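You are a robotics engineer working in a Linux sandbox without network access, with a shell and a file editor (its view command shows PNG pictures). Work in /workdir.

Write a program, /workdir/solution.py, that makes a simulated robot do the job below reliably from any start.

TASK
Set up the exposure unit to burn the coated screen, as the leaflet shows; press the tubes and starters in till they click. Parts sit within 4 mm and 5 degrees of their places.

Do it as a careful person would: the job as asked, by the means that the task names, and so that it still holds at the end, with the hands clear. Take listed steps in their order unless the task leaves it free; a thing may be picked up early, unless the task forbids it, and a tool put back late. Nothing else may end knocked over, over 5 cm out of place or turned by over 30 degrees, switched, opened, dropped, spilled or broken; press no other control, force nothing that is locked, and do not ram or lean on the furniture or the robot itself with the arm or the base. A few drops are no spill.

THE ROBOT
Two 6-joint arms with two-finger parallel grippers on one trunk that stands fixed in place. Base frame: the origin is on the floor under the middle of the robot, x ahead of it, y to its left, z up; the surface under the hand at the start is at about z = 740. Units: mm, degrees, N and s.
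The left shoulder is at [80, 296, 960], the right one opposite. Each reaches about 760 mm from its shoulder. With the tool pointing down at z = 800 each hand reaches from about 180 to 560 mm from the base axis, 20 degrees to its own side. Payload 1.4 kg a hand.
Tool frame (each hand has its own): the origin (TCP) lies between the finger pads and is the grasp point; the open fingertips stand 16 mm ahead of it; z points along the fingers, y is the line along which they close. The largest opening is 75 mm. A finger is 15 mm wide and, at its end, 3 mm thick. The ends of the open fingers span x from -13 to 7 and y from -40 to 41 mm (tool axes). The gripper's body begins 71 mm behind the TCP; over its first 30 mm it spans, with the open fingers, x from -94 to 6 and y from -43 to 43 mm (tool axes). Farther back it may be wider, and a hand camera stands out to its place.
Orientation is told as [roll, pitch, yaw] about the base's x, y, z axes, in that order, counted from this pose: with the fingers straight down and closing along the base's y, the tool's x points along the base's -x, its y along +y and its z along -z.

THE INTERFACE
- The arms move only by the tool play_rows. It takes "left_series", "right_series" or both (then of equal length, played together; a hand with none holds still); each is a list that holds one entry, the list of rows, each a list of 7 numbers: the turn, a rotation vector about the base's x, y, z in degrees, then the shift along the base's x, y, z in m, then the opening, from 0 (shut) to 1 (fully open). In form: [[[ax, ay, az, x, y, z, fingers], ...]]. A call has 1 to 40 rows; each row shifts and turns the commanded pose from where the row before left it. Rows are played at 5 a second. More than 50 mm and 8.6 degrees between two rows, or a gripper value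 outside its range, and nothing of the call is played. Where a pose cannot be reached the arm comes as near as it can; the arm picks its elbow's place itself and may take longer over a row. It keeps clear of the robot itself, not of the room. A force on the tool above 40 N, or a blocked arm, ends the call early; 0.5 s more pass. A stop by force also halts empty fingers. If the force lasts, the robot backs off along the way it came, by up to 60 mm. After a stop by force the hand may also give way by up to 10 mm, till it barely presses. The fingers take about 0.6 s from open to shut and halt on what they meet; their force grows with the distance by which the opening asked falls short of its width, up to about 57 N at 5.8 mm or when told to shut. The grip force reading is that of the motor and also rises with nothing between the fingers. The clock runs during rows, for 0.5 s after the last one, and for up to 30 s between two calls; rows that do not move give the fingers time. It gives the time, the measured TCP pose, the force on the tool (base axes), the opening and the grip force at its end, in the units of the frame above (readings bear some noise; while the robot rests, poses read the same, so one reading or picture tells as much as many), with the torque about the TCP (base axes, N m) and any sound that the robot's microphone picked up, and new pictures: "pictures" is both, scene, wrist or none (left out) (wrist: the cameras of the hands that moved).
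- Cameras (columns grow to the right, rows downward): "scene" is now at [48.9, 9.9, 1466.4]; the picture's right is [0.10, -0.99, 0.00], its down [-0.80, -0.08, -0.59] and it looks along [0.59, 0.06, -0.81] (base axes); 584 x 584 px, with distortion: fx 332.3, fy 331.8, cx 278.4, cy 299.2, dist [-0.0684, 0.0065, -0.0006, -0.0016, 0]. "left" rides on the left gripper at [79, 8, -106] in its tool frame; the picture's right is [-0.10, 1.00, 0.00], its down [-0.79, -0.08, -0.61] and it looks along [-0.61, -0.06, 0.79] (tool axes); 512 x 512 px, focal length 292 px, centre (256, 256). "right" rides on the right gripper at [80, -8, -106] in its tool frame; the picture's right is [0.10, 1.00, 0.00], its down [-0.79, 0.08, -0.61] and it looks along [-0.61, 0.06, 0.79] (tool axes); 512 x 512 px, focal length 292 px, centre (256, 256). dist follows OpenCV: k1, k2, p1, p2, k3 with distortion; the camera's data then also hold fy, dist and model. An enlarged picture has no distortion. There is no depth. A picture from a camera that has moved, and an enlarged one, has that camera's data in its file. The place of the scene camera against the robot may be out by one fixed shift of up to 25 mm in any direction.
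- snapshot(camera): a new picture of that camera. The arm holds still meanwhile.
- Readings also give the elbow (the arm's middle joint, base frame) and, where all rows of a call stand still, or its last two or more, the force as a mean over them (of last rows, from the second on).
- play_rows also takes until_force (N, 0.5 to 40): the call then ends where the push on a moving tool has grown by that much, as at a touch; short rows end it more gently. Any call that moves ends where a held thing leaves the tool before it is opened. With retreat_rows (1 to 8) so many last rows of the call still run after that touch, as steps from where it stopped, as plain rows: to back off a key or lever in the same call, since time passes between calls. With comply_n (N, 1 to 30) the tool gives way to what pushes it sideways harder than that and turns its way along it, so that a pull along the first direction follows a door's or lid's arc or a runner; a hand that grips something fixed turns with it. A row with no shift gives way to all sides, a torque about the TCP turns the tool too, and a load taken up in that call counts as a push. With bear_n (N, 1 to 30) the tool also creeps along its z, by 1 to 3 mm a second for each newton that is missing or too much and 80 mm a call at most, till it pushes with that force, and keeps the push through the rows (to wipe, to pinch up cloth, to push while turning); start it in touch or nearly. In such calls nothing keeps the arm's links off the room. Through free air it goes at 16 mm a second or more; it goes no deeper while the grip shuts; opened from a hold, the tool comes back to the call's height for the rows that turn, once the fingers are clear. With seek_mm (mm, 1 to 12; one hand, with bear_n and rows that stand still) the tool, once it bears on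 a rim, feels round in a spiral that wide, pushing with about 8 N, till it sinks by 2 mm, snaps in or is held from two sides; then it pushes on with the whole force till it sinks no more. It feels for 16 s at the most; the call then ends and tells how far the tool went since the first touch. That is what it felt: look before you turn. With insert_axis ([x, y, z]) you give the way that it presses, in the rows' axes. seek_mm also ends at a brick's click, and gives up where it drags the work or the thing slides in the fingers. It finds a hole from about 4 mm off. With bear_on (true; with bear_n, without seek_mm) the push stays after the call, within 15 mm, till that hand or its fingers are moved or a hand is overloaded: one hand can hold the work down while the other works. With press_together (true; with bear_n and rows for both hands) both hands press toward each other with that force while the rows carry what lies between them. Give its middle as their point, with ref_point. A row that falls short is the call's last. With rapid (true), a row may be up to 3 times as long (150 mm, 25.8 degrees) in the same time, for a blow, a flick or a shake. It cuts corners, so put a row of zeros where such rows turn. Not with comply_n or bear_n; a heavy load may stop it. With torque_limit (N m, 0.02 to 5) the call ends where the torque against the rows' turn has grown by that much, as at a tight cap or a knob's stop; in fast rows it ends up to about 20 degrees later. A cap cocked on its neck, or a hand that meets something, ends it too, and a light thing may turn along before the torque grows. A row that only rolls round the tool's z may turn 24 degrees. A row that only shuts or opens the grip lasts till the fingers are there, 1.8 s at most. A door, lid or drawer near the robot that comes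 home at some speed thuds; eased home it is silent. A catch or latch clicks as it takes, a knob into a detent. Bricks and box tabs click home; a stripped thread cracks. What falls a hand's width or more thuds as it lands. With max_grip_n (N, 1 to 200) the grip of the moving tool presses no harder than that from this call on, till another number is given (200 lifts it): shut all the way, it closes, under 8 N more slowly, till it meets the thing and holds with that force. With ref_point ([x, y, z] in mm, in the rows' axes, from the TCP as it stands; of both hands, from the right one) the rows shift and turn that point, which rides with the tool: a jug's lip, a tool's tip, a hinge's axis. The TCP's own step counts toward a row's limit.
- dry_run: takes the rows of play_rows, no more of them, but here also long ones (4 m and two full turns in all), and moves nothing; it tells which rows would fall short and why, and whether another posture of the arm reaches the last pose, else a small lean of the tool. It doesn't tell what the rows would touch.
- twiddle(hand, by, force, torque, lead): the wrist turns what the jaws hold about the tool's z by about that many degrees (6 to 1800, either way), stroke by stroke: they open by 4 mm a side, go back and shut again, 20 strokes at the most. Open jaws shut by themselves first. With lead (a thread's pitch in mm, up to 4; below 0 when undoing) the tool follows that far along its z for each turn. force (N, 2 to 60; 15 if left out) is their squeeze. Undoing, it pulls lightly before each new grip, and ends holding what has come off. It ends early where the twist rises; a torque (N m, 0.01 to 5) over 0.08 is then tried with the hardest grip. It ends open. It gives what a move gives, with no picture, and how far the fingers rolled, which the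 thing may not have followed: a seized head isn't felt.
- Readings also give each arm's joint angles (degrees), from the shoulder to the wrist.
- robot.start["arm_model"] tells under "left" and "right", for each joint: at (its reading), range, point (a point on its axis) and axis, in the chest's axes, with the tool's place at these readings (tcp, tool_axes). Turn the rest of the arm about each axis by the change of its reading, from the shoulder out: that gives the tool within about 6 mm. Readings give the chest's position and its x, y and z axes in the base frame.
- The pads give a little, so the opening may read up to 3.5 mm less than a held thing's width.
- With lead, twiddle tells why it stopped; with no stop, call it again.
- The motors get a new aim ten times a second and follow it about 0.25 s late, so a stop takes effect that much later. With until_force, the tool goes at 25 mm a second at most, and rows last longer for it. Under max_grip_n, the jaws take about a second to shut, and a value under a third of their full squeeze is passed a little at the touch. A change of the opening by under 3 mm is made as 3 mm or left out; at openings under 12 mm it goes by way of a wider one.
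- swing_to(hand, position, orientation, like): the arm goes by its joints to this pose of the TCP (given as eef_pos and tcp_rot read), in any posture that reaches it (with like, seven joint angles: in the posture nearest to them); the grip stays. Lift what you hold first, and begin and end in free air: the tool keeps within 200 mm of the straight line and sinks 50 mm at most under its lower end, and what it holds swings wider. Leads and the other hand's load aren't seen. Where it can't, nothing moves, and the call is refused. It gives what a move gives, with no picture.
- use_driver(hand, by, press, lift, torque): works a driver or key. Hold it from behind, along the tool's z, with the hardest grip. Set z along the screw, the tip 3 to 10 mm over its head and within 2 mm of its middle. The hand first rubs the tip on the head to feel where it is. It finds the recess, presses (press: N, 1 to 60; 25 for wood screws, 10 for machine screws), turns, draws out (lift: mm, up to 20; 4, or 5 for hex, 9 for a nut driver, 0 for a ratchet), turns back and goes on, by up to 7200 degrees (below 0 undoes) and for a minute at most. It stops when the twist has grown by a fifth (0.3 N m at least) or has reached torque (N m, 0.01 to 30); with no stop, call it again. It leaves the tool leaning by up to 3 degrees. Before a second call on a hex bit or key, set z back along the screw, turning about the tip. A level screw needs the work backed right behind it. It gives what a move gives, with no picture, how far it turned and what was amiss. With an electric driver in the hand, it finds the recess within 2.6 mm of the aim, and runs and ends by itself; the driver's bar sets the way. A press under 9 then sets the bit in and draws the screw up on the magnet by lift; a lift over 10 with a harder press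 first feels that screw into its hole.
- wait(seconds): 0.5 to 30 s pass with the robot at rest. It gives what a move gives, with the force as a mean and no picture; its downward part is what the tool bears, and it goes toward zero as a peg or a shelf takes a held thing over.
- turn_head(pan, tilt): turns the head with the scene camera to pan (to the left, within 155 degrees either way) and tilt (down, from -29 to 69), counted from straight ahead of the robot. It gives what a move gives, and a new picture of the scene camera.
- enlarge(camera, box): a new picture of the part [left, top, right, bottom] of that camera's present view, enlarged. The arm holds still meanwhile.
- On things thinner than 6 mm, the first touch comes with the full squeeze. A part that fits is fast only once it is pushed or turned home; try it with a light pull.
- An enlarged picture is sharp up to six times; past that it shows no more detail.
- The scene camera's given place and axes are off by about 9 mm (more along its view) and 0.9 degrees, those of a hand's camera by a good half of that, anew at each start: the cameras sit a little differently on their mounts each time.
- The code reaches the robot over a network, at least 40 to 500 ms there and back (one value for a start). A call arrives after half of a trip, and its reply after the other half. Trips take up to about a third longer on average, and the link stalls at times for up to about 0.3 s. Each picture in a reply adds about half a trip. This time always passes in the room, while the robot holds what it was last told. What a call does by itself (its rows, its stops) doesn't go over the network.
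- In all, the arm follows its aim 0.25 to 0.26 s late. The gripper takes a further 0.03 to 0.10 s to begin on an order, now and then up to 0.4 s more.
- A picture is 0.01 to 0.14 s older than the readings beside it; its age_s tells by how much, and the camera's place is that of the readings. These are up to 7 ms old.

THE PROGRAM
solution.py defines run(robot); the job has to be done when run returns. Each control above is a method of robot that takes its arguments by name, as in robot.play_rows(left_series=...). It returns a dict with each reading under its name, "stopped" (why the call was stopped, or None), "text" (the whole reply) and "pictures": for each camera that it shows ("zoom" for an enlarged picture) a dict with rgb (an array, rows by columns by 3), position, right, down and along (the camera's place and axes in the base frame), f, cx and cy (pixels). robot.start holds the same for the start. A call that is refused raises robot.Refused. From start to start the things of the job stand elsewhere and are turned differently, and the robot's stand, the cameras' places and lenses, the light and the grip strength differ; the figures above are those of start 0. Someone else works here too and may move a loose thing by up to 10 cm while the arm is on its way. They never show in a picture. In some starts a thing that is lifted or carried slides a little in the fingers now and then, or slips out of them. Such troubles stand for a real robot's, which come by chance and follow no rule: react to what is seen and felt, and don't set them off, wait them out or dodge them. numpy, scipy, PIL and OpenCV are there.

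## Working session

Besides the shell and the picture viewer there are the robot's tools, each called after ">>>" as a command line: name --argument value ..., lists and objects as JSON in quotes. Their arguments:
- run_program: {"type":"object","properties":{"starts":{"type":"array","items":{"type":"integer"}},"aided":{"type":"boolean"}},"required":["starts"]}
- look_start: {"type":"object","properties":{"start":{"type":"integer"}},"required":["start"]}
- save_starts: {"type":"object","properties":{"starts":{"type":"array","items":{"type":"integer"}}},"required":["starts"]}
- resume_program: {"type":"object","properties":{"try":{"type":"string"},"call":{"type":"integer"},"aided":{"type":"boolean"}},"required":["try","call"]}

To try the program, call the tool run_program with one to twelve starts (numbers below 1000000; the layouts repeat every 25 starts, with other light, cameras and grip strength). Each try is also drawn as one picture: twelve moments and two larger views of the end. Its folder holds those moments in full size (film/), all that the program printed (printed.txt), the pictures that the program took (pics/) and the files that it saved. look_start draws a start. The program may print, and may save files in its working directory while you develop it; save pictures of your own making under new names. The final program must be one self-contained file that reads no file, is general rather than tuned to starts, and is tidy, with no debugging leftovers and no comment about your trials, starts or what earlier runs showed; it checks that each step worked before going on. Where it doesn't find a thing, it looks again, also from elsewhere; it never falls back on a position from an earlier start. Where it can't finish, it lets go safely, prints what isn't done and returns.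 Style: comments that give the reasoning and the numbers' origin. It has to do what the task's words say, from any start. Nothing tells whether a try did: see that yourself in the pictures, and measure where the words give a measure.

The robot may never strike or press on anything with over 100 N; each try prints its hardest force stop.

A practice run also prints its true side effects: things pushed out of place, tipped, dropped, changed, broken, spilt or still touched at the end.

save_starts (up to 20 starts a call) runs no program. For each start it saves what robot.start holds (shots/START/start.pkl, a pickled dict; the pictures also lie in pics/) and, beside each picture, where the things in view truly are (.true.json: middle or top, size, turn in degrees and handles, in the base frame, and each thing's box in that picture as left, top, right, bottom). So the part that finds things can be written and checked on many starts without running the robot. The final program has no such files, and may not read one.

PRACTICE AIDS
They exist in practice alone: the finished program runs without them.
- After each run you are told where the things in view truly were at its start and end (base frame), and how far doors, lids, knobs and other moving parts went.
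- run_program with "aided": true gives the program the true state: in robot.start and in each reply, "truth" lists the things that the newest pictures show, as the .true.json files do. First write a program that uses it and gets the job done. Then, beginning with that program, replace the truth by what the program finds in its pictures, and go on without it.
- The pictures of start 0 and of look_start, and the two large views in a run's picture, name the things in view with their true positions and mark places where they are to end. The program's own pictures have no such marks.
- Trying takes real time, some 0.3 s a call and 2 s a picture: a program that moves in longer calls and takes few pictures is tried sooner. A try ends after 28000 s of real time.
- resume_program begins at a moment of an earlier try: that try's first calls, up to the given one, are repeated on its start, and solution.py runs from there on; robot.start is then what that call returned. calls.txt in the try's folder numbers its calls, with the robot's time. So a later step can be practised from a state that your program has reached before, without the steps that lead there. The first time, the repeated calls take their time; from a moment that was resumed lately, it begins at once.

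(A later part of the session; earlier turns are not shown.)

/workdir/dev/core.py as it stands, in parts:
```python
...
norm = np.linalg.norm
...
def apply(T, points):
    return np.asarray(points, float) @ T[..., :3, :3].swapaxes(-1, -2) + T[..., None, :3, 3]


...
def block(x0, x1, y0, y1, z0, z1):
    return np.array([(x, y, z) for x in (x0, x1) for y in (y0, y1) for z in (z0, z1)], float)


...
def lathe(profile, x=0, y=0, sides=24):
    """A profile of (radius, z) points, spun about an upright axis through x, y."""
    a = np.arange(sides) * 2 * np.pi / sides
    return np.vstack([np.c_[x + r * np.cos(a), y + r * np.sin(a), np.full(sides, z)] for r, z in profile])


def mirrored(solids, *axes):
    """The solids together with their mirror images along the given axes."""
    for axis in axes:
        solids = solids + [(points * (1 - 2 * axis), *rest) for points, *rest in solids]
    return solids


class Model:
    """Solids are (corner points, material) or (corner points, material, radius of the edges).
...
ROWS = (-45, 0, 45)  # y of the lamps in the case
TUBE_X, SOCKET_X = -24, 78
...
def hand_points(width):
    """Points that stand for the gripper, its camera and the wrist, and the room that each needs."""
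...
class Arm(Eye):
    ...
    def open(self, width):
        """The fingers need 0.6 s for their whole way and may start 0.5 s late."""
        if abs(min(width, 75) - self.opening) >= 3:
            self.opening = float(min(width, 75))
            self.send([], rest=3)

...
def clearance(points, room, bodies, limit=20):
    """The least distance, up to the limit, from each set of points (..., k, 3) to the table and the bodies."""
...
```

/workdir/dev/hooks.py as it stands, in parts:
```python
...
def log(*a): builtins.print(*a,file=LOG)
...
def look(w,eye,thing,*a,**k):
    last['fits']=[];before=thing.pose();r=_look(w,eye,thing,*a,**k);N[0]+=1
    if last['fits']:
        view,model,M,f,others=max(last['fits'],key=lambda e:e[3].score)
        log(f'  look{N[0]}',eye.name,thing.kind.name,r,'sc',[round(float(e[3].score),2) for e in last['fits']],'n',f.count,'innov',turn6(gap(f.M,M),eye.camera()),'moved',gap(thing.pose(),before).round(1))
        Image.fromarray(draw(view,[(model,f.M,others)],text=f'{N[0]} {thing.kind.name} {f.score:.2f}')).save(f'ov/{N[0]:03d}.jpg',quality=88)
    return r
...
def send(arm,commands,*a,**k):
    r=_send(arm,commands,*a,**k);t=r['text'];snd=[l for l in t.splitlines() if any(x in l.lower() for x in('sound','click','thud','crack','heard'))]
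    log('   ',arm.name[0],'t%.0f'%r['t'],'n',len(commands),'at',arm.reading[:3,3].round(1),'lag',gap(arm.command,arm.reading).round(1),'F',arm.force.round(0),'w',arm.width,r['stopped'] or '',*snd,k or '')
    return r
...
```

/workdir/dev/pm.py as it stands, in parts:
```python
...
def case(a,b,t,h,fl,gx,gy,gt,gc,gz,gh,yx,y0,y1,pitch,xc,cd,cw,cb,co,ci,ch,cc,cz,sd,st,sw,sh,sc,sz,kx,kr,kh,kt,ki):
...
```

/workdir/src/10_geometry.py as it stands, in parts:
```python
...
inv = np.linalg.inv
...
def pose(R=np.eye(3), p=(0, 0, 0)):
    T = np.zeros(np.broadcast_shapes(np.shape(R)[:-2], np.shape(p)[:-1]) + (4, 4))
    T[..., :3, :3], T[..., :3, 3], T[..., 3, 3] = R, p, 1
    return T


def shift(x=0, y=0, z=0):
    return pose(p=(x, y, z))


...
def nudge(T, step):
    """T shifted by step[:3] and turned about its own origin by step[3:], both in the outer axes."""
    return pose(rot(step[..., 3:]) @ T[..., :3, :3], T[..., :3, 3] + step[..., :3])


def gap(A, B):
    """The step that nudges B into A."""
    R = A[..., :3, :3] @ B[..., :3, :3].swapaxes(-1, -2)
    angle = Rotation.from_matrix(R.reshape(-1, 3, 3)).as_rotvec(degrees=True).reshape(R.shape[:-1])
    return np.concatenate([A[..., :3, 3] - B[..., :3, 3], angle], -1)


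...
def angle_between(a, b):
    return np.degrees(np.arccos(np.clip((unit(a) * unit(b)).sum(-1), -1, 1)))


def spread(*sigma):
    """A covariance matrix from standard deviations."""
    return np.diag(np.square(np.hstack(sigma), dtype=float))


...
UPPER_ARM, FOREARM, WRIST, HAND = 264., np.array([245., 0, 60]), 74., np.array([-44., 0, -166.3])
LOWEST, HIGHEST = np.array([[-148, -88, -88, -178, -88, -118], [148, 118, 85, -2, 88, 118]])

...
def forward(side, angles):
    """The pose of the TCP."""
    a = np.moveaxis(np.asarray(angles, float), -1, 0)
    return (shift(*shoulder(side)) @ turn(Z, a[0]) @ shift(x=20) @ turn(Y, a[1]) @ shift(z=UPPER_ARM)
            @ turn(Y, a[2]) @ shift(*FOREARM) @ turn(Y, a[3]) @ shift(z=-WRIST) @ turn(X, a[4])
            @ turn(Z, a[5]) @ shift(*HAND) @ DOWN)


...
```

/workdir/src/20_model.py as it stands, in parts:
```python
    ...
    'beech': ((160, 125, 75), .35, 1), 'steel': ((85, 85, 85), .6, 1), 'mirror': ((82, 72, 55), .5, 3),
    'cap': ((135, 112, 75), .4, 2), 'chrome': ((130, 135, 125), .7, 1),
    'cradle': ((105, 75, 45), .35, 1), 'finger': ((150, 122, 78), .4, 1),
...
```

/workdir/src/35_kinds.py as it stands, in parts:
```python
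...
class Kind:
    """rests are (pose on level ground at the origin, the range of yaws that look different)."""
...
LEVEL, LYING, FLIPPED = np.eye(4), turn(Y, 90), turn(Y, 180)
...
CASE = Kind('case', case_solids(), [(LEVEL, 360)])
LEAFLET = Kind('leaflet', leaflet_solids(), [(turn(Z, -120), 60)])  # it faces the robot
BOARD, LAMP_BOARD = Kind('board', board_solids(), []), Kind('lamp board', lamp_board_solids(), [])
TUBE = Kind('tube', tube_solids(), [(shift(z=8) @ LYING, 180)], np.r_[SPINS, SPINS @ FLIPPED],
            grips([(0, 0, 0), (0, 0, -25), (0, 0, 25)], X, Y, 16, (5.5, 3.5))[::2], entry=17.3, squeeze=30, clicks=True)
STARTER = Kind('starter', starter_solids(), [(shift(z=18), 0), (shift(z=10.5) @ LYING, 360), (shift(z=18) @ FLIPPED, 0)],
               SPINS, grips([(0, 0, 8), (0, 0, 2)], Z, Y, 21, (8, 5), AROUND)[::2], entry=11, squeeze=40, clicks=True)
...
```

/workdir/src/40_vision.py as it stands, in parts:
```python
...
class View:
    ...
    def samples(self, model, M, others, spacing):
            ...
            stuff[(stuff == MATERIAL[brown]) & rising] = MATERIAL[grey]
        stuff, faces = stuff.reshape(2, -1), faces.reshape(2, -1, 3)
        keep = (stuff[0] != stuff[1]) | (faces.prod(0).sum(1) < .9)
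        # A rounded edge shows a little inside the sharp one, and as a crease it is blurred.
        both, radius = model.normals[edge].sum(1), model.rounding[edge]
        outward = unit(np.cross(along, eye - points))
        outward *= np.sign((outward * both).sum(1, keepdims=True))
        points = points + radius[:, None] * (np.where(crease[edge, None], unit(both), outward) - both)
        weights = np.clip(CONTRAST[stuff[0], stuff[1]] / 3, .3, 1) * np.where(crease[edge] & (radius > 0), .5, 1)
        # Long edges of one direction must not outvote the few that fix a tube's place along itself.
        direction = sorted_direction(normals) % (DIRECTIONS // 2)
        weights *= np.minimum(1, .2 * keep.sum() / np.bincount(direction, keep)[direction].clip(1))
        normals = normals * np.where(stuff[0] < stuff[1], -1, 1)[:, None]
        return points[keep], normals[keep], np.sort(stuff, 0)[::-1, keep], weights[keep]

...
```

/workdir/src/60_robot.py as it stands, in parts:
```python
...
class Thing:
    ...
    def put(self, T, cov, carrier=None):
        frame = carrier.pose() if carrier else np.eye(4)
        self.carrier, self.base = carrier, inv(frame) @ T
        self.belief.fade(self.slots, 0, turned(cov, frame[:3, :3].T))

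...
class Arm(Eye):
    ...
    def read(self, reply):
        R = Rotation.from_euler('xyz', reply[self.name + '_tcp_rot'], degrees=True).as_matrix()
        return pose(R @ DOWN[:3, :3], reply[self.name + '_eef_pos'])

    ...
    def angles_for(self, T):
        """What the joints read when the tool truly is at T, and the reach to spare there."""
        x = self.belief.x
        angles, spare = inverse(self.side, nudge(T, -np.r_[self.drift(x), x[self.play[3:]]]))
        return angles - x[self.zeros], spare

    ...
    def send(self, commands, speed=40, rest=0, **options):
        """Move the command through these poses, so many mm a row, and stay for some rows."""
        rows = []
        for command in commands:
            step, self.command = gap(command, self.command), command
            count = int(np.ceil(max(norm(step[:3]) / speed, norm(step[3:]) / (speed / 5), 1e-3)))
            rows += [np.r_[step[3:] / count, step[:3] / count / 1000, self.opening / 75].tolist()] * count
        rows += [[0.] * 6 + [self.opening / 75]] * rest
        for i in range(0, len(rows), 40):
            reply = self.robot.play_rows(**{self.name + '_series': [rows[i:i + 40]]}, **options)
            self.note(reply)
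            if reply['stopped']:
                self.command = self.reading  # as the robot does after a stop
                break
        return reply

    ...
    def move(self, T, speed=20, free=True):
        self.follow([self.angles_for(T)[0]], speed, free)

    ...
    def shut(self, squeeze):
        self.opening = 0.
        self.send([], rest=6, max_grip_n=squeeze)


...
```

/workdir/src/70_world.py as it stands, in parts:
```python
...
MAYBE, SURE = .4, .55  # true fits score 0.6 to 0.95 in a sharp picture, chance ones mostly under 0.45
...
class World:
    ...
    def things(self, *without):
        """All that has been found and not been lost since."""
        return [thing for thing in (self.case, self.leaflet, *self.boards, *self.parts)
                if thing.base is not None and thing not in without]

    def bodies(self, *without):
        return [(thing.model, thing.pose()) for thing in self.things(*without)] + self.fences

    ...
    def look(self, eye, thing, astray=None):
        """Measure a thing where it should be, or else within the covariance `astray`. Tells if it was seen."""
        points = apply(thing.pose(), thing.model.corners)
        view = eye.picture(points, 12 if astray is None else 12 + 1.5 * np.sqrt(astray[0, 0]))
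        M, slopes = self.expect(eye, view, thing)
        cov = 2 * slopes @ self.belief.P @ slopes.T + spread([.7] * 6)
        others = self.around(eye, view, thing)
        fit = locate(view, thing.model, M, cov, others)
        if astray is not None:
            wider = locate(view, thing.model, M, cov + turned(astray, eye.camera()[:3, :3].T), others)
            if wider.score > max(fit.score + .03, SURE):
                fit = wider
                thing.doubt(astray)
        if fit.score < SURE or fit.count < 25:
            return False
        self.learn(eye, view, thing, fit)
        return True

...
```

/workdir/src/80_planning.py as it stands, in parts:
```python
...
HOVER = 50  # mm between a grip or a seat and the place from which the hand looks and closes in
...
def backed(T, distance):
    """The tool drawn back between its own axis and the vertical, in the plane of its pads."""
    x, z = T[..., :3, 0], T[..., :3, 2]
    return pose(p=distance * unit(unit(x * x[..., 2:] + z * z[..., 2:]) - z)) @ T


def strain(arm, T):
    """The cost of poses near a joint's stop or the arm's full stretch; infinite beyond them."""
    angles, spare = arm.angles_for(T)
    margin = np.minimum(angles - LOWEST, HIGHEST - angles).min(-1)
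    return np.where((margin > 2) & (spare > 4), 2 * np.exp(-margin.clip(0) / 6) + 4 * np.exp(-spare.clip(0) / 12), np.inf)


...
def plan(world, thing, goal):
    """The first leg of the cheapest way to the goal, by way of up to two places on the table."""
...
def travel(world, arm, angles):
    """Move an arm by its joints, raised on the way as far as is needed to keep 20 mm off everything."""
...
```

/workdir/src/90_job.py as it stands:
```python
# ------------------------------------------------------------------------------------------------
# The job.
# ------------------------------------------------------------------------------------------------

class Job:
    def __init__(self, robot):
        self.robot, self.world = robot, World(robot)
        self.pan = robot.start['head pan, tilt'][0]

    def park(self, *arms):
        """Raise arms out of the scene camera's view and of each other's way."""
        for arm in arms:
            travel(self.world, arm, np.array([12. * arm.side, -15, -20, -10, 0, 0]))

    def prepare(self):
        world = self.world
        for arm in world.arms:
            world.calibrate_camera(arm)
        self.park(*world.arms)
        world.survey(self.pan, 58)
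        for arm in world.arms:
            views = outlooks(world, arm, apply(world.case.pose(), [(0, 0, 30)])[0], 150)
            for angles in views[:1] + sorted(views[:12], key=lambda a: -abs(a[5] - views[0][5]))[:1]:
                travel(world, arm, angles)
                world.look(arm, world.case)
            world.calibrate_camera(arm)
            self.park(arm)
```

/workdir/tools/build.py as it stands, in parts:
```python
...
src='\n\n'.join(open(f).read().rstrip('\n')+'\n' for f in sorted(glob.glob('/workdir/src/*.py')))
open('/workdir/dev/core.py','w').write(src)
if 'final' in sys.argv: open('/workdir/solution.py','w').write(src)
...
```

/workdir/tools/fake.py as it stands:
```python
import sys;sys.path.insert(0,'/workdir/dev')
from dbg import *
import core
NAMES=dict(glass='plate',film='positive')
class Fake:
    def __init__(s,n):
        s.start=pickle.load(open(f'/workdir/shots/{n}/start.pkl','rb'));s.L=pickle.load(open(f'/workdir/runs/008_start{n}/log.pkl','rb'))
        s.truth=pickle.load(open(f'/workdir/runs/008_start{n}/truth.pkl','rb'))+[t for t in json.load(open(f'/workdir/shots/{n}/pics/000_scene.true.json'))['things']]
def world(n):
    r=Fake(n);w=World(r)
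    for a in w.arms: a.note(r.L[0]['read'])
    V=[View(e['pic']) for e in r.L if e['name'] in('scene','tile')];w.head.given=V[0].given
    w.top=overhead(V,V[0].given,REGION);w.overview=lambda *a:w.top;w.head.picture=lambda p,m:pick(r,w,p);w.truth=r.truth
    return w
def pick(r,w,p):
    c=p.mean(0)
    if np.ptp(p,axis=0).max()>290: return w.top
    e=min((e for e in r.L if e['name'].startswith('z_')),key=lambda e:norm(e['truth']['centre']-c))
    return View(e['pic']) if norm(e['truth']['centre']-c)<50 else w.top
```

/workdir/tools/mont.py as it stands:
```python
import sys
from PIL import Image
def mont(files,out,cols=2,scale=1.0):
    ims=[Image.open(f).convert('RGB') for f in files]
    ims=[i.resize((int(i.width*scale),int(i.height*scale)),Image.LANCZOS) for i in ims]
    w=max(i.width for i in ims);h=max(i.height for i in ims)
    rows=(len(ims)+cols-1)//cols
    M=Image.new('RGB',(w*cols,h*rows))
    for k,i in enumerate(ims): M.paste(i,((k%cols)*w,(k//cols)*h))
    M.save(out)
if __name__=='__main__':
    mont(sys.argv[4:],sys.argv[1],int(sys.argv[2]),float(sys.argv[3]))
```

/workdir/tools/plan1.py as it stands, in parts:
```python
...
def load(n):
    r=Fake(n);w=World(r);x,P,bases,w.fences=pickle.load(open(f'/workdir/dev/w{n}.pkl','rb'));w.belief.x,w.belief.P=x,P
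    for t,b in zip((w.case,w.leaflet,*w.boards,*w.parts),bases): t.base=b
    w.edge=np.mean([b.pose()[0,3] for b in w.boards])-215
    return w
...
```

>>> run_program --starts '[0]'

```text
start 0: the program ran to its end; ended at 94 s after 902 calls; force stops 0; side effects: none; picture: runs/012_start0/film.png
truly, at the start (base frame, mm): exposure case middle [482.0, 80.0, 772.0], turned -161.0 degrees; glass plate middle [542.0, 378.0, 764.0], turned -81.0 degrees; film positive middle [558.0, -153.0, 755.0], turned -71.0 degrees; coated screen middle [361.0, 467.0, 759.0], turned -94.0 degrees; pressure pad middle [647.0, -349.0, 771.0], turned -160.0 degrees; steel weight middle [377.0, 355.0, 767.0], turned 18.0 degrees; steel weight middle [309.0, 309.0, 767.0], turned -22.0 degrees; lamp tube middle [324.0, -205.0, 761.0], turned -89.0 degrees; lamp starter middle [303.0, -395.0, 759.0], turned -23.0 degrees; lamp tube middle [372.0, -204.0, 761.0], turned -89.0 degrees; lamp starter middle [403.0, -432.0, 755.0], turned -117.0 degrees; lamp tube middle [328.0, -304.0, 757.0], turned 176.0 degrees; lamp starter middle [488.0, -304.0, 759.0], turned -102.0 degrees; lamp board middle [465.0, -268.0, 750.0], turned -89.0 degrees; glass board middle [457.0, 415.0, 744.0], turned -94.0 degrees; folded teal t-shirt middle [505.0, -679.0, 792.0], turned -90.0 degrees
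truly, at the end (base frame, mm): exposure case middle [482.0, 80.0, 772.0], turned -161.0 degrees; glass plate middle [542.0, 378.0, 764.0], turned -81.0 degrees; film positive middle [558.0, -153.0, 755.0], turned -71.0 degrees; coated screen middle [361.0, 467.0, 759.0], turned -94.0 degrees; pressure pad middle [647.0, -349.0, 771.0], turned -160.0 degrees; steel weight middle [377.0, 355.0, 767.0], turned 18.0 degrees; steel weight middle [309.0, 309.0, 767.0], turned -22.0 degrees; lamp tube middle [324.0, -205.0, 761.0], turned -89.0 degrees; lamp starter middle [303.0, -395.0, 759.0], turned -23.0 degrees; lamp tube middle [372.0, -204.0, 761.0], turned -89.0 degrees; lamp starter middle [403.0, -432.0, 755.0], turned -117.0 degrees; lamp tube middle [328.0, -304.0, 757.0], turned 176.0 degrees; lamp starter middle [488.0, -304.0, 759.0], turned -102.0 degrees
```

```bash
cd /workdir && python - <<'E'
import pickle,re,collections
D=pickle.load(open('runs/012_start0/dry.pkl','rb'))
c=collections.Counter(re.sub(r'-?[\d.]+','#',d[3]) for d in D)
for k,v in c.most_common(12): print(v,k[:250])
E
```

```text
767 every row is in reach
58 right hand would fall short: row # (row #: the arm would meet the robot's body; short by # mm and # degrees; no clear posture reaches the last pose from here; it does with the tool turned by [#, #, #] degrees about the base axes)
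37 left hand would fall short: row # (row #: the arm would meet the robot's body; short by # mm and # degrees; no clear posture reaches the last pose from here; it does with the tool turned by [#, #, #] degrees about the base axes)
14 left hand would fall short: row # (row #: the arm would meet the robot's body; short by # mm and # degrees; no clear posture reaches the last pose from here)
11 right hand would fall short: row # (row #: the arm would meet the robot's body; short by # mm and # degrees; no clear posture reaches the last pose from here)
3 left hand would fall short: row # (row #: the arm would meet the robot's body; short by # mm and # degrees; another posture of the arm reaches the last pose)
3 right hand would fall short: row # (row #: the arm would meet the robot's body; short by # mm and # degrees; another posture of the arm reaches the last pose)
2 left hand would fall short: row # (row #: joint # at its end (# is at the shoulder); short by # mm and # degrees; another posture of the arm reaches the last pose)
2 left hand would fall short: row # (row #: joint # at its end (# is at the shoulder); short by # mm and # degrees; no clear posture reaches the last pose from here; it does with the tool turned by [#, #, #] degrees about the base axes)
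1 left hand would fall short: row # (row #: the arm would meet the other arm; short by # mm and # degrees; no clear posture reaches the last pose from here; it does with the tool turned by [#, #, #] degrees about the base axes)
1 right hand would fall short: row # (row #: joint #, # at its end (# is at the shoulder); short by # mm and # degrees; another posture of the arm reaches the last pose)
1 right hand would fall short: row # (row #: joint # at its end (# is at the shoulder); short by # mm and # degrees; no clear posture reaches the last pose from here; it does with the tool turned by [#, #, #] degrees about the base axes)
```

```bash
cd /workdir/tools && cat > body.py <<'E'
from fake import *
D=pickle.load(open('/workdir/runs/012_start0/dry.pkl','rb'))
for d in D:
    if 'joint' in d[3] or 'other arm' in d[3]: print(d[0],d[2].round(),d[3][:110])
D=[d for d in D if 'row 3' in d[3] and 'body' in d[3] or 'every' in d[3]]
bad=np.array(['body' in d[3] for d in D]);T=np.array([d[1] for d in D])
pts=np.array([(89,0,-98),(105,0,-119),(69,0,-114),(-94,43,-71),(-94,-43,-71),(-94,43,-101),(-94,-43,-101),(-97,50,-55),(-97,-50,-55),(6,43,-101),(6,-43,-101),(-44,0,-120),(-44,0,-166),(-44,0,-200)],float)
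P=apply(T,pts)
from scipy.optimize import differential_evolution
def dist(q):
    d=norm(np.maximum(np.stack([P[...,0]-q[0],P[...,2]-q[1],q[2]-P[...,2],np.abs(P[...,1])-q[3]],-1),0),axis=-1)-np.r_[[q[4]]*3,[q[5]]*8,[q[6]]*3]
    return d.min(1)
f=lambda q:np.logaddexp(0,dist(q)*np.where(bad,1,-1)/2).sum()
r=differential_evolution(f,[(50,200),(800,1000),(700,920),(300,700),(0,60),(0,60),(0,90)],seed=0,maxiter=200,tol=1e-4);print(r.x,r.fun)
d=dist(r.x);print(np.sort(d[bad])[-12:],np.sort(d[~bad])[:12])
for k in np.flatnonzero(bad&(d>4)): print(D[k][0],D[k][2].round(),T[k][:3,3],d[k],P[k][P[k][:,0].argmin()])
E
python body.py
```

```text
1 [ -34.   12.   82. -158.  -17.   97.] left hand would fall short: row 3 (row 3: joint 3 at its end (1 is at the shoulder); short by 210.0 mm and 34.
1 [ -48.   45.   77. -163.   53.  -93.] left hand would fall short: row 3 (row 3: joint 3 at its end (1 is at the shoulder); short by 253.0 mm and 53.
1 [  30.   38.   78. -158.  -58.  -58.] left hand would fall short: row 3 (row 3: joint 3 at its end (1 is at the shoulder); short by 239.0 mm and 42.
1 [-85.  73. -59. -30.  51. -80.] left hand would fall short: row 3 (row 3: the arm would meet the other arm; short by 78.0 mm and 7.0 degrees; 
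1 [ -52.   17.   79. -138.    1. -114.] left hand would fall short: row 3 (row 3: joint 3 at its end (1 is at the shoulder); short by 166.0 mm and 25.
-1 [  60.   42.   54. -169.  -12.  -22.] right hand would fall short: row 3 (row 3: joint 3, 4 at its end (1 is at the shoulder); short by 357.0 mm and
-1 [ -69.   32.   78. -138.   61.   74.] right hand would fall short: row 3 (row 3: joint 3 at its end (1 is at the shoulder); short by 158.0 mm and 27
[147.73 844.55 739.62 435.83  18.36  23.78  51.29] 133.62164288019608
[ 1.02  1.39  3.29  6.12  8.18 10.07 10.96 14.98 18.71 18.8  19.25 85.77] [-7.37 -6.84 -4.64 -3.15 -2.62 -2.62 -2.48 -1.65 -1.64 -1.08 -0.19 -0.07]
1 [-41. -12.  76. -73.  39. -38.] [232.96 317.24 834.34] 10.962217183151232 [139.27 365.26 953.09]
1 [ 37. -14.  71. -73. -33.   5.] [238.83 317.72 826.61] 18.70912750891999 [102.01 285.82 900.41]
1 [-11. -29.  55. -51.   9.  16.] [257.74 274.24 898.74] 85.77080061986354 [112.94 254.77 960.71]
1 [-39.  15.  59. -66.  37. 101.] [251.16 228.68 766.26] 6.123799278184265 [172.21  94.15 795.47]
-1 [  49.   -2.   70. -105.   -4.  -98.] [235.19 -47.54 825.07] 14.98182745357213 [115.34 -14.89 923.83]
-1 [-53.  28.  40. -61.  58.  17.] [ 301.28 -398.43  819.41] 8.184109185984223 [ 151.24 -393.24  870.86]
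-1 [  72.   32.   35. -123.  -37. -107.] [278.53 167.69 863.74] 19.247187526538312 [130.27 202.22 908.61]
-1 [  63.   39.   18.  -85.  -17. -103.] [294.04 137.67 779.33] 10.071913463498 [167.79 181.97 864.69]
-1 [ 21. -13.  74. -73. -14.  61.] [ 235.56 -315.54  806.57] 18.804917796941027 [ 166.38 -300.24  890.62]
```

```bash
cd /workdir/tools && cat > body.py <<'E'
from fake import *
D=pickle.load(open('/workdir/runs/012_start0/dry.pkl','rb'))
D=[d for d in D if ('row 3' in d[3] and 'body' in d[3] or 'every' in d[3]) and d[2][2]<72]
bad=np.array(['body' in d[3] for d in D]);T=np.array([d[1] for d in D])
pts,room=hand_points(30);core.TABLE=0
for x,z,r in ((160,880,70),(165,900,70),(170,900,80),(175,910,90),(180,920,90),(185,920,100)):
    B=Model([(block(-200,x,-470,470,600,z),'clear')]+mirrored([(lathe([(r,z),(r,1100)],60,300),'clear')],Y))
    c=clearance(apply(T,pts),room,[(B,np.eye(4))],50);print(x,z,r,np.sort(c[bad])[-6:],(c[~bad]<1).sum(),bad.sum())
E
python body.py
```

```text
160 880 70 [ 2.47  4.03  6.26  7.1   9.92 11.26] 84 112
165 900 70 [-3.14 -2.53  1.26  2.1   2.19  6.26] 148 112
170 900 80 [-8.14 -7.53 -3.74 -2.9  -1.6   1.26] 181 112
175 910 90 [-13.14 -12.53  -8.74  -7.9   -7.81  -3.74] 245 112
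180 920 90 [-18.14 -17.53 -13.74 -12.9  -12.81  -8.74] 283 112
185 920 100 [-23.14 -22.53 -18.74 -17.9  -17.81 -13.74] 313 112
```

```bash
cd /workdir && python - <<'E'
def sub(f,a,b):
    s=open(f).read();assert a in s,(f,a);open(f,'w').write(s.replace(a,b,1))
sub('src/10_geometry.py',"[148, 118, 85, -2, 88, 118]","[148, 118, 75, -2, 88, 118]")
sub('src/35_kinds.py',"LEAFLET = Kind(","DECK = Model([(block(-200, 170, -470, 470, 600, 900), 'clear')]  # the robot's own stand, with the room that it keeps\n             + mirrored([(lathe([(80, 900), (80, 1100)], 60, 300), 'clear')], Y))\nLEAFLET = Kind(")
sub('src/70_world.py',"for thing in self.things(*without)] + self.fences","for thing in self.things(*without)] + self.fences + [(DECK, LEVEL)]")
sub('src/80_planning.py',"    margin = np.minimum(angles - LOWEST, HIGHEST - angles).min(-1)\n","    margin = np.minimum(angles - LOWEST, HIGHEST - angles).min(-1)\n    margin = np.minimum(margin, 75 + arm.side * angles[..., 0])  # farther across it would meet the other arm\n")
sub('src/90_job.py',"12. * arm.side","20. * arm.side")
sub('src/60_robot.py',"""            if reply['stopped']:
                self.command = self.reading  # as the robot does after a stop
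                break
""","""            if reply['stopped']:
                self.command = self.reading  # as the robot does after a stop
                break
""")
sub('src/20_model.py',"'cap': ((135, 112, 75), .4, 2)","'cap': ((130, 118, 95), .6, 4)")
sub('src/40_vision.py',"/ 3, .3, 1)","/ 3, .2, 1)")
sub('src/70_world.py',"""        if fit.score < SURE or fit.count < 25:
            return False""","""        if fit.score < (SURE if np.trace(cov[:2, :2]) > 50 else MAYBE) or fit.count < 25:  # chance needs room
            return False""")
sub('dev/hooks.py',"""snd=[l for l in t.splitlines() if any(x in l.lower() for x in('sound','click','thud','crack','heard'))]""","""snd=[l for l in t.splitlines() if not l.startswith(('t:','left_','right_','chest','head','left joints','right joints'))]""")
E
python tools/build.py
cat > solution.py <<'E'
import sys
sys.path.insert(0,'/workdir/dev')
from hooks import *
def pick(j,t,leg):
    w=j.world;arm=leg.arm
    j.park(*[a for a in w.arms if a is not arm and a.angles[1]>-10])
    arm.open(leg.width+14);travel(w,arm,arm.angles_for(backed(t.pose()@leg.hold,HOVER))[0]);w.look(arm,t)
    for d in (25,12,0,0):
        T=backed(t.pose()@leg.hold,d);arm.move(T);log('miss',gap(T,arm.pose()).round(1))
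        if d: w.look(arm,t)
    arm.shut(t.kind.squeeze);t.put(t.pose(),spread(1,1,1,2,2,2),arm);arm.held=t
    arm.move(shift(z=HOVER)@arm.pose());w.look(arm,t)
def run(robot):
    j=Job(robot);w=j.world;j.prepare()
    tubes=[p for p in w.parts if p.kind is TUBE];st=[p for p in w.parts if p.kind is STARTER]
    for k,(t,S0) in enumerate([(t,shift(TUBE_X,y,28)@LYING) for t,y in zip(tubes,ROWS)]+[(t,shift(SOCKET_X,y,28)) for t,y in zip(st,ROWS)]):
      for rep in range(3):
        leg=plan(w,t,w.case.pose()@S0);arm=leg.arm;log('LEG',t.kind.name,arm.name,leg.last,leg.cost,leg.target[:3,3],angle_between((t.pose()@leg.hold)[:3,2],-Z),angle_between((leg.target@leg.hold)[:3,2],-Z))
        S=inv(w.case.pose())@leg.target
        pick(j,t,leg)
        def goal(h): return w.case.pose()@shift(z=h)@S@inv(t.pose())@arm.pose()
        travel(w,arm,arm.angles_for(goal(HOVER))[0]);w.look(arm,t)
        if not leg.last:
            for h in (20,5,0,-3): arm.move(goal(h),free=h>0);log('h',h,'miss',gap(goal(0),arm.pose()).round(1))
            arm.open(leg.width+12);arm.held=None;t.put(leg.target,spread(3,3,2,2,2,2));arm.move(backed(arm.pose(),HOVER));w.look(arm,t);continue
        w.look(arm,w.case)
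        for h in (t.kind.entry+12,t.kind.entry+4,t.kind.entry+4):
            arm.move(goal(h));w.look(arm,w.case);log('miss',gap(goal(h),arm.pose()).round(1))
        w.look(arm,t)
        if k%3==0:
          for h in (0,-6,-12,-18,-24,-30,-36,-42,-48,-54,-60):
            r=arm.send([nudge(forward(arm.side,arm.angles_for(goal(h))[0]),arm.lag)],8,rest=3);log('h',h,'miss',gap(goal(0),arm.pose()).round(1),r[arm.name+'_mean force'])
            if r['stopped'] or 'click' in r['text']: break
        else:
          arm.move(goal(0),8,False);log('miss',gap(goal(0),arm.pose()).round(1))
          for f in (10,20,30):
            r=arm.send([],rest=15,bear_n=f,insert_axis=[0,0,-1],**(dict(seek_mm=2) if k%3==2 else {}));log('f',f,'miss',gap(goal(0),arm.pose()).round(1),r.get(arm.name+'_mean force'))
            if r['stopped'] or 'click' in r['text']: break
        w.look(arm,w.case);w.look(arm,t);log('rel',gap(inv(w.case.pose())@t.pose(),S))
        arm.send([arm.reading],10)
        arm.open(leg.width+8);arm.held=None;t.put(t.pose(),spread(2,2,3,2,2,2),w.case)
        arm.move(backed(arm.pose(),HOVER));w.look(arm,w.case);w.look(arm,t);log('rel',gap(inv(w.case.pose())@t.pose(),S));break
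    j.park(*w.arms)
E
```

```text
1300 lines
```

>>> run_program --starts '[0]'

```text
start 0: the program ran to its end; ended at 491 s after 334 calls; force stops 2, the hardest at 42 N; side effects: none; picture: runs/013_start0/film.png
truly, at the start (base frame, mm): exposure case middle [482.0, 80.0, 772.0], turned -161.0 degrees; glass plate middle [542.0, 378.0, 764.0], turned -81.0 degrees; film positive middle [558.0, -153.0, 755.0], turned -71.0 degrees; coated screen middle [361.0, 467.0, 759.0], turned -94.0 degrees; pressure pad middle [647.0, -349.0, 771.0], turned -160.0 degrees; steel weight middle [377.0, 355.0, 767.0], turned 18.0 degrees; steel weight middle [309.0, 309.0, 767.0], turned -22.0 degrees; lamp tube middle [324.0, -205.0, 761.0], turned -89.0 degrees; lamp starter middle [303.0, -395.0, 759.0], turned -23.0 degrees; lamp tube middle [372.0, -204.0, 761.0], turned -89.0 degrees; lamp starter middle [403.0, -432.0, 755.0], turned -117.0 degrees; lamp tube middle [328.0, -304.0, 757.0], turned 176.0 degrees; lamp starter middle [488.0, -304.0, 759.0], turned -102.0 degrees; lamp board middle [465.0, -268.0, 750.0], turned -89.0 degrees; glass board middle [457.0, 415.0, 744.0], turned -94.0 degrees; folded teal t-shirt middle [505.0, -679.0, 792.0], turned -90.0 degrees
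truly, at the end (base frame, mm): exposure case middle [475.0, 72.0, 772.0], turned -161.0 degrees; glass plate middle [542.0, 378.0, 764.0], turned -81.0 degrees; film positive middle [558.0, -153.0, 755.0], turned -71.0 degrees; coated screen middle [361.0, 467.0, 759.0], turned -94.0 degrees; pressure pad middle [647.0, -349.0, 771.0], turned -160.0 degrees; steel weight middle [377.0, 355.0, 767.0], turned 18.0 degrees; steel weight middle [309.0, 309.0, 767.0], turned -22.0 degrees; lamp tube middle [498.0, 79.0, 768.0], turned -160.0 degrees; lamp starter middle [387.0, 88.0, 770.0], turned -71.0 degrees; lamp tube middle [483.0, 122.0, 768.0], turned -161.0 degrees; lamp starter middle [402.0, 45.0, 770.0], turned -47.0 degrees; lamp tube middle [513.0, 37.0, 768.0], turned -161.0 degrees; lamp starter middle [433.0, -326.0, 759.0], turned -62.0 degrees
```

```bash
cd /workdir/runs/013_start0 && grep -n "LEG\|^h \|^f \|rel\|bear\|False\|lick" log.txt | cut -c1-330
```

```text
5:  look1 scene lamp board False sc [0.38] n 203 innov [ 5.5 -2.8 -0.  -0.2 -0.2  1.3] moved [0. 0. 0. 0. 0. 0.]
18:LEG tube right True 4.7135396 [489.11 130.59 768.  ] 29.79363921040015 30.000189185870312
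49:h 0 miss [-0.6 -1.2 -0.6 -0.1  0.3  0.1] [0.11, -0.29, 0.61]
51:h -6 miss [-0.6 -0.7  1.4  0.   0.3  0.1] [1.45, 2.33, 3.48]
53:h -12 miss [-0.4 -1.   1.9  0.   0.3  0.1] [1.34, 1.73, 5.85]
55:h -18 miss [-1.2 -1.2  2.1 -0.1  0.6  0.2] [1.58, 2.23, 7.57]
57:h -24 miss [-1.  -1.3  2.6 -0.1  0.6  0.1] [-2.64, -2.91, 8.85]
59:h -30 miss [-1.  -1.5  3.1 -0.1  0.6  0.1] [-1.76, -1.34, 9.55]
61:h -36 miss [-1.1 -1.4  3.5  0.   0.7  0.2] [-3.29, -3.42, 11.49]
63:h -42 miss [-0.9 -1.4  4.   0.1  0.8  0.1] [-4.99, -4.81, 13.29]
65:h -48 miss [-1.  -1.2  4.5  0.1  0.8  0.2] [-7.9, -8.51, 15.1]
67:h -54 miss [-1.1 -1.5  4.8  0.2  0.8  0.2] [-8.76, -9.47, 16.44]
69:h -60 miss [-1.8 -1.   5.5  0.5  1.1  0.3] [-9.8, -9.6, 19.02]
72:rel [-2.07 -0.05 -1.16  1.    0.91 -0.26]
78:rel [-1.13 -0.1   0.23  1.2   0.09 -0.17]
79:LEG tube right True 4.3628635 [503.86  88.79 768.  ] 29.83509146559262 29.999092986743072
111:    r t138 n 0 at [493.3 100.1 783.8] lag [-2.9  0.4  1.4 -0.2  0.7  0.2] F [-4. -3. 10.] w 14.5  heard: snap {'rest': 15, 'bear_n': 10, 'insert_axis': [0, 0, -1]}
112:f 10 miss [-1.8 -0.7  3.9 -0.3  0.5  0.1] [-2.7, -2.4, 7.98]
113:    r t141 n 0 at [493.3 100.2 780.9] lag [-2.9  0.3  4.3  0.2  0.7  0.3] F [-11.  -8.  20.] w 14.5  {'rest': 15, 'bear_n': 20, 'insert_axis': [0, 0, -1]}
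114:f 20 miss [-1.8 -0.8  6.7  0.   0.5  0.2] [-8.76, -7.33, 17.79]
115:    r t145 n 0 at [493.7 100.8 778. ] lag [-3.3 -0.3  7.2  1.7  1.3  0.4] F [-15. -11.  29.] w 14.5  {'rest': 15, 'bear_n': 30, 'insert_axis': [0, 0, -1]}
116:f 30 miss [-2.3 -1.3  9.3  1.6  1.1  0.2] [-15.03, -11.94, 27.03]
119:rel [-2.18 -0.24 -2.37  1.86  0.5  -0.1 ]
125:rel [-9.86 -0.07 -4.04  5.    4.42  0.03]
126:LEG tube right True 5.302085 [518.89  46.41 767.99] 29.722039843163156 29.998330530958164
158:    r t185 n 0 at [534.8  64.7 788. ] lag [0. 0. 0. 0. 0. 0.] F [-1.  0.  3.] w 14.3 stopped in row 15 (right hand): it sank and bears again, or is held from two sides; the commanded pose is now the measured one the right tool went since the first touch: [0.2, 0.2, -0.1] heard: snap stops so far: 1, the hardest at 42 N stopp
159:f 10 miss [-0.9 -0.4  1.5 -0.4  1.1  0.1] [-0.54, -0.52, 6.64]
162:rel [-1.6  -0.25 -1.44 -0.28  0.91 -0.1 ]
168:rel [-1.89 -0.35 -2.11 -0.34  1.17 -0.32]
169:LEG starter right False 10.149901390075684 [300.  40. 758.] 34.75025920530331 55.00000000000001
189:h 20 miss [ -1.5  -0.4 -20.7  -0.1   0.4   0.2]
191:h 5 miss [ 1.5  1.  -3.3  0.4 -0.7  0. ]
193:h 0 miss [-1.3 -2.2 -1.4 -0.5  0.2 -0.2]
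195:h -3 miss [-1.5 -2.2  0.7 -0.7  0.5 -0.1]
199:LEG starter left True 1.0532889 [390.45  96.62 768.01] 4.978040470822903 4.995720948733642
231:h 0 miss [-0.6  0.  -3.2 -0.1  0.  -0.1] [-0.13, -0.5, 4.63]
233:h -6 miss [-0.5  0.3 -3.  -0.1  0.   0. ] [0.46, -0.42, 5.39]
235:h -12 miss [-0.4  0.9 -3.  -0.   0.   0. ] [0.38, 0.17, 8.24]
237:h -18 miss [-0.5  0.9 -2.7 -0.   0.   0. ] [-0.43, 0.45, 10.81]
239:h -24 miss [-0.7  0.9 -2.5  0.1 -0.   0.1] [-3.26, 1.71, 12.5]
241:h -30 miss [-0.1  0.7 -1.5  0.  -0.1  0. ] [-2.54, 1.3, 15.18]
243:h -36 miss [-0.1  0.7 -1.3  0.  -0.2  0.1] [-3.86, 2.52, 17.85]
245:h -42 miss [-0.2  0.5 -1.1  0.1 -0.2  0.3] [-3.98, 2.49, 20.81]
247:h -48 miss [-0.2  0.6 -0.9  0.2 -0.3  0.3] [-5.48, 3.19, 23.16]
249:h -54 miss [-0.3  1.2 -0.6  0.2 -0.3  0.4] [-5.98, 3.54, 26.51]
251:h -60 miss [-0.4  1.1 -0.5  0.1 -0.5  0.5] [-6.37, 4.17, 28.61]
254:rel [-0.25  0.44  1.47  0.06 -0.54 -0.47]
260:rel [ 0.11 -0.18  2.47 -0.01  0.09 -0.71]
261:LEG starter right False 12.1931734085083 [ 360.  -360.   759.5] 10.137868325553518 9.999999999999975
281:h 20 miss [ -1.6   1.2 -22.4   0.3   0.6  -0.1]
283:h 5 miss [ 1.7 -1.3 -5.4 -0.1 -0.4 -0.2]
285:h 0 miss [-0.5  0.1  0.5  0.   0.2  0.3]
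287:h -3 miss [-1.  -0.3  2.4  0.   0.3  0.2]
291:LEG starter right True 6.394443 [407.15  53.97 768.01] 35.04358148871984 55.00683308903713
319:  look83 right starter False sc [0.0] n 0 innov [0. 0. 0. 0. 0. 0.] moved [0. 0. 0. 0. 0. 0.]
322:    r t328 n 0 at [408.7  57.6 787.3] lag [-1.1 -0.2  4.2 -0.8 -1.7  0.5] F [ 2. -3.  9.] w 19.8  heard: snap stops so far: 1, the hardest at 42 N {'rest': 15, 'bear_n': 10, 'insert_axis': [0, 0, -1]}
323:f 10 miss [ 0.1 -0.8  0.2 -1.1 -1.7  0.5] [-4.15, -4.38, 8.04]
324:    r t332 n 0 at [407.9  57.1 782.9] lag [-0.3  0.3  8.6 -3.4 -4.9  1.6] F [ -7. -11.  18.] w 19.8  stops so far: 1, the hardest at 42 N {'rest': 15, 'bear_n': 20, 'insert_axis': [0, 0, -1]}
325:f 20 miss [ 0.9 -1.   4.6 -3.7 -4.8  1.9] [-6.78, -10.05, 17.12]
326:    r t335 n 0 at [407.6  57.5 778.7] lag [ 0.  -0.1 12.8 -5.  -8.7  2.5] F [ -4. -16.  30.] w 20.5  stops so far: 1, the hardest at 42 N {'rest': 15, 'bear_n': 30, 'insert_axis': [0, 0, -1]}
327:f 30 miss [ 1.1 -2.1  8.5 -5.3 -8.7  3.1] [-7.59, -15.66, 26.22]
329:  look85 right starter False sc [0.0] n 0 innov [0. 0. 0. 0. 0. 0.] moved [0. 0. 0. 0. 0. 0.]
330:rel [ 1.23  1.34 -2.82 -7.74 -6.14 -3.26]
335:  look87 right starter False sc [0.0] n 0 innov [0. 0. 0. 0. 0. 0.] moved [0. 0. 0. 0. 0. 0.]
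336:rel [ -1.42   1.85   2.61  -6.94 -10.93  -3.85]
337:LEG starter right False 15.866000175476074 [ 480.  -300.   759.5] 2.3711725447705496 0.0
340:  look88 right starter False sc [0.05] n 330 innov [ 8.  -4.8 -4.1  0.7 -0.7  0.4] moved [0. 0. 0. 0. 0. 0.]
343:  look89 right starter False sc [0.05] n 367 innov [10.1 -4.3 -8.6 -0.6 -1.2  0.6] moved [0. 0. 0. 0. 0. 0.]
346:  look90 right starter False sc [0.04] n 375 innov [10.2 -4.5 -8.6 -0.4 -1.4 -0.1] moved [0. 0. 0. 0. 0. 0.]
353:  look91 right starter False sc [0.04] n 257 innov [-0.3  1.  -1.4  0.   0.2  1.4] moved [0. 0. 0. 0. 0. 0.]
355:  look92 right starter False sc [0.03] n 252 innov [-0.3 -0.4  0.1  0.  -0.2 -0.5] moved [0. 0. 0. 0. 0. 0.]
357:h 20 miss [ -1.3   0.5 -23.4  -0.4   0.6   0. ]
359:h 5 miss [ 1.3 -0.6 -5.6 -0.1 -0.2 -0.2]
361:h 0 miss [ 0.2  0.5 -0.1  0.  -0.1 -0.1]
363:h -3 miss [-0.2 -0.   2.7  0.  -0.1 -0.1]
366:  look93 right starter False sc [0.03] n 372 innov [ 1.5 -1.8 -0.5  1.  -0.   0.9] moved [0. 0. 0. 0. 0. 0.]
367:LEG starter right False 10.31660270690918 [ 480. -360.  767.] 34.99999999999998 55.00000000000001
369:  look94 right starter False sc [0.04] n 317 innov [-7.  -3.4  1.1 -0.4  0.  -0.1] moved [0. 0. 0. 0. 0. 0.]
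372:  look95 right starter False sc [0.04] n 370 innov [-5.7 -4.5  0.7 -0.7 -0.  -0.4] moved [0. 0. 0. 0. 0. 0.]
375:  look96 right starter False sc [0.04] n 393 innov [-5.8 -5.4  0.5  1.  -0.1  2.1] moved [0. 0. 0. 0. 0. 0.]
382:  look97 right starter False sc [0.04] n 249 innov [-1.5 -0.2  0.1 -0.1 -0.1  0.2] moved [0. 0. 0. 0. 0. 0.]
384:  look98 right starter False sc [0.18] n 193 innov [-0.1  0.4  2.5 -0.1  1.4 -0. ] moved [0. 0. 0. 0. 0. 0.]
386:h 20 miss [ -0.2   0.4 -25.4  -0.    0.7   0.1]
388:h 5 miss [ 1.5  1.  -2.8  0.  -0.2  0.4]
390:h 0 miss [-1.1 -0.8 -1.1 -0.1  0.4 -0. ]
392:h -3 miss [-1.7 -0.1  0.5 -0.   0.6  0.1]
395:  look99 right starter False sc [0.15] n 364 innov [-11.4  -6.3  14.8   1.5   1.1  -0.3] moved [0. 0. 0. 0. 0. 0.]
396:LEG starter right True 1.1721272 [422.37  11.78 768.  ] 9.999999999999975 9.994770533089532
398:  look100 right starter False sc [0.03] n 384 innov [ 3.6 -4.6  0.5 -0.5  0.5 -0. ] moved [0. 0. 0. 0. 0. 0.]
401:  look101 right starter False sc [0.04] n 444 innov [ 3.6  3.3  2.2 -0.3 -0.4  0.5] moved [0. 0. 0. 0. 0. 0.]
404:  look102 right starter False sc [0.04] n 458 innov [ 3.1  3.7  0.4 -0.5 -0.5 -0.1] moved [0. 0. 0. 0. 0. 0.]
411:  look103 right starter False sc [0.03] n 241 innov [ 0.8 -0.1  0.6  0.4 -0.3 -0.2] moved [0. 0. 0. 0. 0. 0.]
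413:  look104 right starter False sc [0.07] n 293 innov [-0.9  1.  -0.2  0.4 -0.1  0.3] moved [0. 0. 0. 0. 0. 0.]
424:  look109 right starter False sc [0.07] n 216 innov [ 0.4 -0.6  0.1  0.5  1.3 -0. ] moved [0. 0. 0. 0. 0. 0.]
427:    r t441 n 0 at [417.1  24.6 772.1] lag [-0.  -5.7 25.4 -1.6  2.   1. ] F [-0.  1. 11.] w 0.0  the right tool went since the first touch: [0.3, 0.2, 0.1] stops so far: 2, the hardest at 42 N {'rest': 15, 'bear_n': 10, 'insert_axis': [0, 0, -1], 'seek_mm': 2}
428:f 10 miss [-0.2 -2.3 13.8 -1.4  1.5 -0.4] [-0.93, -0.78, 9.62]
429:    r t458 n 0 at [418.1  23.4 772.2] lag [-1.  -4.5 25.3 -2.3  3.   2. ] F [-4. -4. 11.] w 0.0  the right tool went since the first touch: [0.1, 0.1, 0.1] stops so far: 2, the hardest at 42 N {'rest': 15, 'bear_n': 20, 'insert_axis': [0, 0, -1], 'seek_mm': 2}
430:f 20 miss [-1.2 -1.1 14.1 -2.1  2.6  0.6] [-0.86, -0.88, 10.6]
431:    r t474 n 0 at [418.1  23.5 772.3] lag [-1.  -4.6 25.2 -2.9  3.6  1.9] F [-4. -2. 12.] w 0.0  the right tool went since the first touch: [0.1, 0.1, 0.0] stops so far: 2, the hardest at 42 N {'rest': 15, 'bear_n': 30, 'insert_axis': [0, 0, -1], 'seek_mm': 2}
432:f 30 miss [-1.2 -1.1 14.2 -2.6  3.2  0.4] [-0.96, -0.72, 10.63]
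434:  look111 right starter False sc [0.0] n 0 innov [0. 0. 0. 0. 0. 0.] moved [0. 0. 0. 0. 0. 0.]
435:rel [ -2.84  -0.94 -12.06  -1.49   4.06  -0.49]
440:  look113 right starter False sc [0.0] n 0 innov [0. 0. 0. 0. 0. 0.] moved [0. 0. 0. 0. 0. 0.]
441:rel [-1.3  -2.2  -8.77 -2.61  6.54 -0.6 ]
```

```bash
cd /workdir/runs/013_start0 && grep -n "snap\|thud\|stopped" log.txt | cut -c1-250; sed -n '115,125p;158,166p' log.txt | cut -c1-420; python ../../tools/mont.py ../../v/a.png 4 0.7 ov/0{50,53,54,55,56,60,64,66,67,70,75,88}.jpg
```

```text
54:    r t89 n 1 at [452.7 135.5 785.4] lag [ -1.1  -0.5 -18.5  -0.4   0.3  -0. ] F [1. 2. 6.] w 14.5  heard: snap {'rest': 3}
111:    r t138 n 0 at [493.3 100.1 783.8] lag [-2.9  0.4  1.4 -0.2  0.7  0.2] F [-4. -3. 10.] w 14.5  heard: snap {'rest': 15, 'bear_n': 10, 'insert_axis': [0, 0, -1]}
121:    r t147 n 0 at [501.4 107.5 776.4] lag [0. 0. 0. 0. 0. 0.] F [-2. -2.  3.] w 24.4 stopped in row 1 (right hand): the force on the tool passed its limit at 42 N (the readings are from after the stop); the commanded pose is now the measured one 
158:    r t185 n 0 at [534.8  64.7 788. ] lag [0. 0. 0. 0. 0. 0.] F [-1.  0.  3.] w 14.3 stopped in row 15 (right hand): it sank and bears again, or is held from two sides; the commanded pose is now the measured one the right tool went since the firs
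240:    l t257 n 1 at [395.5  97.7 782.3] lag [  0.7   1.2 -32.3  -0.1   0.    0.3] F [-2.  2. 14.] w 19.8  heard: snap stops so far: 1, the hardest at 42 N {'rest': 3}
322:    r t328 n 0 at [408.7  57.6 787.3] lag [-1.1 -0.2  4.2 -0.8 -1.7  0.5] F [ 2. -3.  9.] w 19.8  heard: snap stops so far: 1, the hardest at 42 N {'rest': 15, 'bear_n': 10, 'insert_axis': [0, 0, -1]}
331:    r t338 n 1 at [409.4  55.7 784.4] lag [0. 0. 0. 0. 0. 0.] F [-3. -3.  2.] w 21.8 stopped in row 6 (right hand): the force on the tool passed its limit at 40 N (the readings are from after the stop); the commanded pose is now the measured one 
    r t145 n 0 at [493.7 100.8 778. ] lag [-3.3 -0.3  7.2  1.7  1.3  0.4] F [-15. -11.  29.] w 14.5  {'rest': 15, 'bear_n': 30, 'insert_axis': [0, 0, -1]}
f 30 miss [-2.3 -1.3  9.3  1.6  1.1  0.2] [-15.03, -11.94, 27.03]
  look30 right case True sc [0.69] n 1494 innov [ 0.7  0.4 -7.6  0.1  0.3 -0.2] moved [ 0.1 -0.1 -0.  -0.   0.  -0. ]
  look31 right tube True sc [0.75] n 151 innov [-0.   0.4  0.4  0.   0.5  0.1] moved [0.  0.1 0.1 0.  0.1 0. ]
rel [-2.18 -0.24 -2.37  1.86  0.5  -0.1 ]
    r t146 n 1 at [494.  101.1 776. ] lag [-0.3 -0.3  2.   2.7  1.6  0.1] F [-16. -11.  31.] w 14.5  
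    r t147 n 0 at [501.4 107.5 776.4] lag [0. 0. 0. 0. 0. 0.] F [-2. -2.  3.] w 24.4 stopped in row 1 (right hand): the force on the tool passed its limit at 42 N (the readings are from after the stop); the commanded pose is now the measured one stops so far: 1, the hardest at 42 N stopped in row 1 (right hand): the force on the tool passed its limit at 42 N (the readings are from after the stop); the commanded pose 
    r t148 n 1 at [485.8 107.2 812.1] lag [-0.7  0.6  9.6 -0.2 -0.5 -0.2] F [ 0.  1. -2.] w 24.6  stops so far: 1, the hardest at 42 N 
  look32 right case True sc [0.55] n 1672 innov [-0.3  0.6  5.6  0.  -0.1  0.1] moved [0.1 0.  0.  0.  0.  0. ]
  look33 right tube True sc [0.62] n 207 innov [-2.1 -4.5  1.1  0.2 -1.   0.3] moved [-1.5 -4.1  0.7  0.2 -1.1  0.4]
rel [-9.86 -0.07 -4.04  5.    4.42  0.03]
    r t185 n 0 at [534.8  64.7 788. ] lag [0. 0. 0. 0. 0. 0.] F [-1.  0.  3.] w 14.3 stopped in row 15 (right hand): it sank and bears again, or is held from two sides; the commanded pose is now the measured one the right tool went since the first touch: [0.2, 0.2, -0.1] heard: snap stops so far: 1, the hardest at 42 N stopped in row 15 (right hand): it sank and bears again, or is held from two sides; the commanded p
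f 10 miss [-0.9 -0.4  1.5 -0.4  1.1  0.1] [-0.54, -0.52, 6.64]
  look44 right case True sc [0.57] n 1145 innov [-0.3 -0.2 -0.3 -0.   0.  -0. ] moved [-0. -0.  0.  0.  0. -0.]
  look45 right tube True sc [0.76] n 231 innov [ 0.3  0.1  0.8  0.1  1.3 -0.1] moved [ 0.1  0.   0.2  0.1  0.4 -0. ]
rel [-1.6  -0.25 -1.44 -0.28  0.91 -0.1 ]
    r t187 n 1 at [534.7  64.6 787.8] lag [ 0.1  0.1  0.2  0.  -0.1 -0. ] F [-2. -2.  3.] w 14.3  stops so far: 1, the hardest at 42 N 
    r t188 n 0 at [534.4  64.6 787.4] lag [ 0.4  0.1  0.6  0.  -0.1 -0. ] F [-2. -1.  1.] w 24.4  stops so far: 1, the hardest at 42 N {'rest': 3}
    r t189 n 1 at [519.9  63.  833.6] lag [ 1.1 -0.8  7.1 -0.  -0.5 -0.2] F [-2. -2.  0.] w 24.4  stops so far: 1, the hardest at 42 N 
  look46 right case True sc [0.67] n 1254 innov [-0.1 -0.2  0.4 -0.1 -0.1  0. ] moved [-0. -0.  0. -0. -0. -0.]
```

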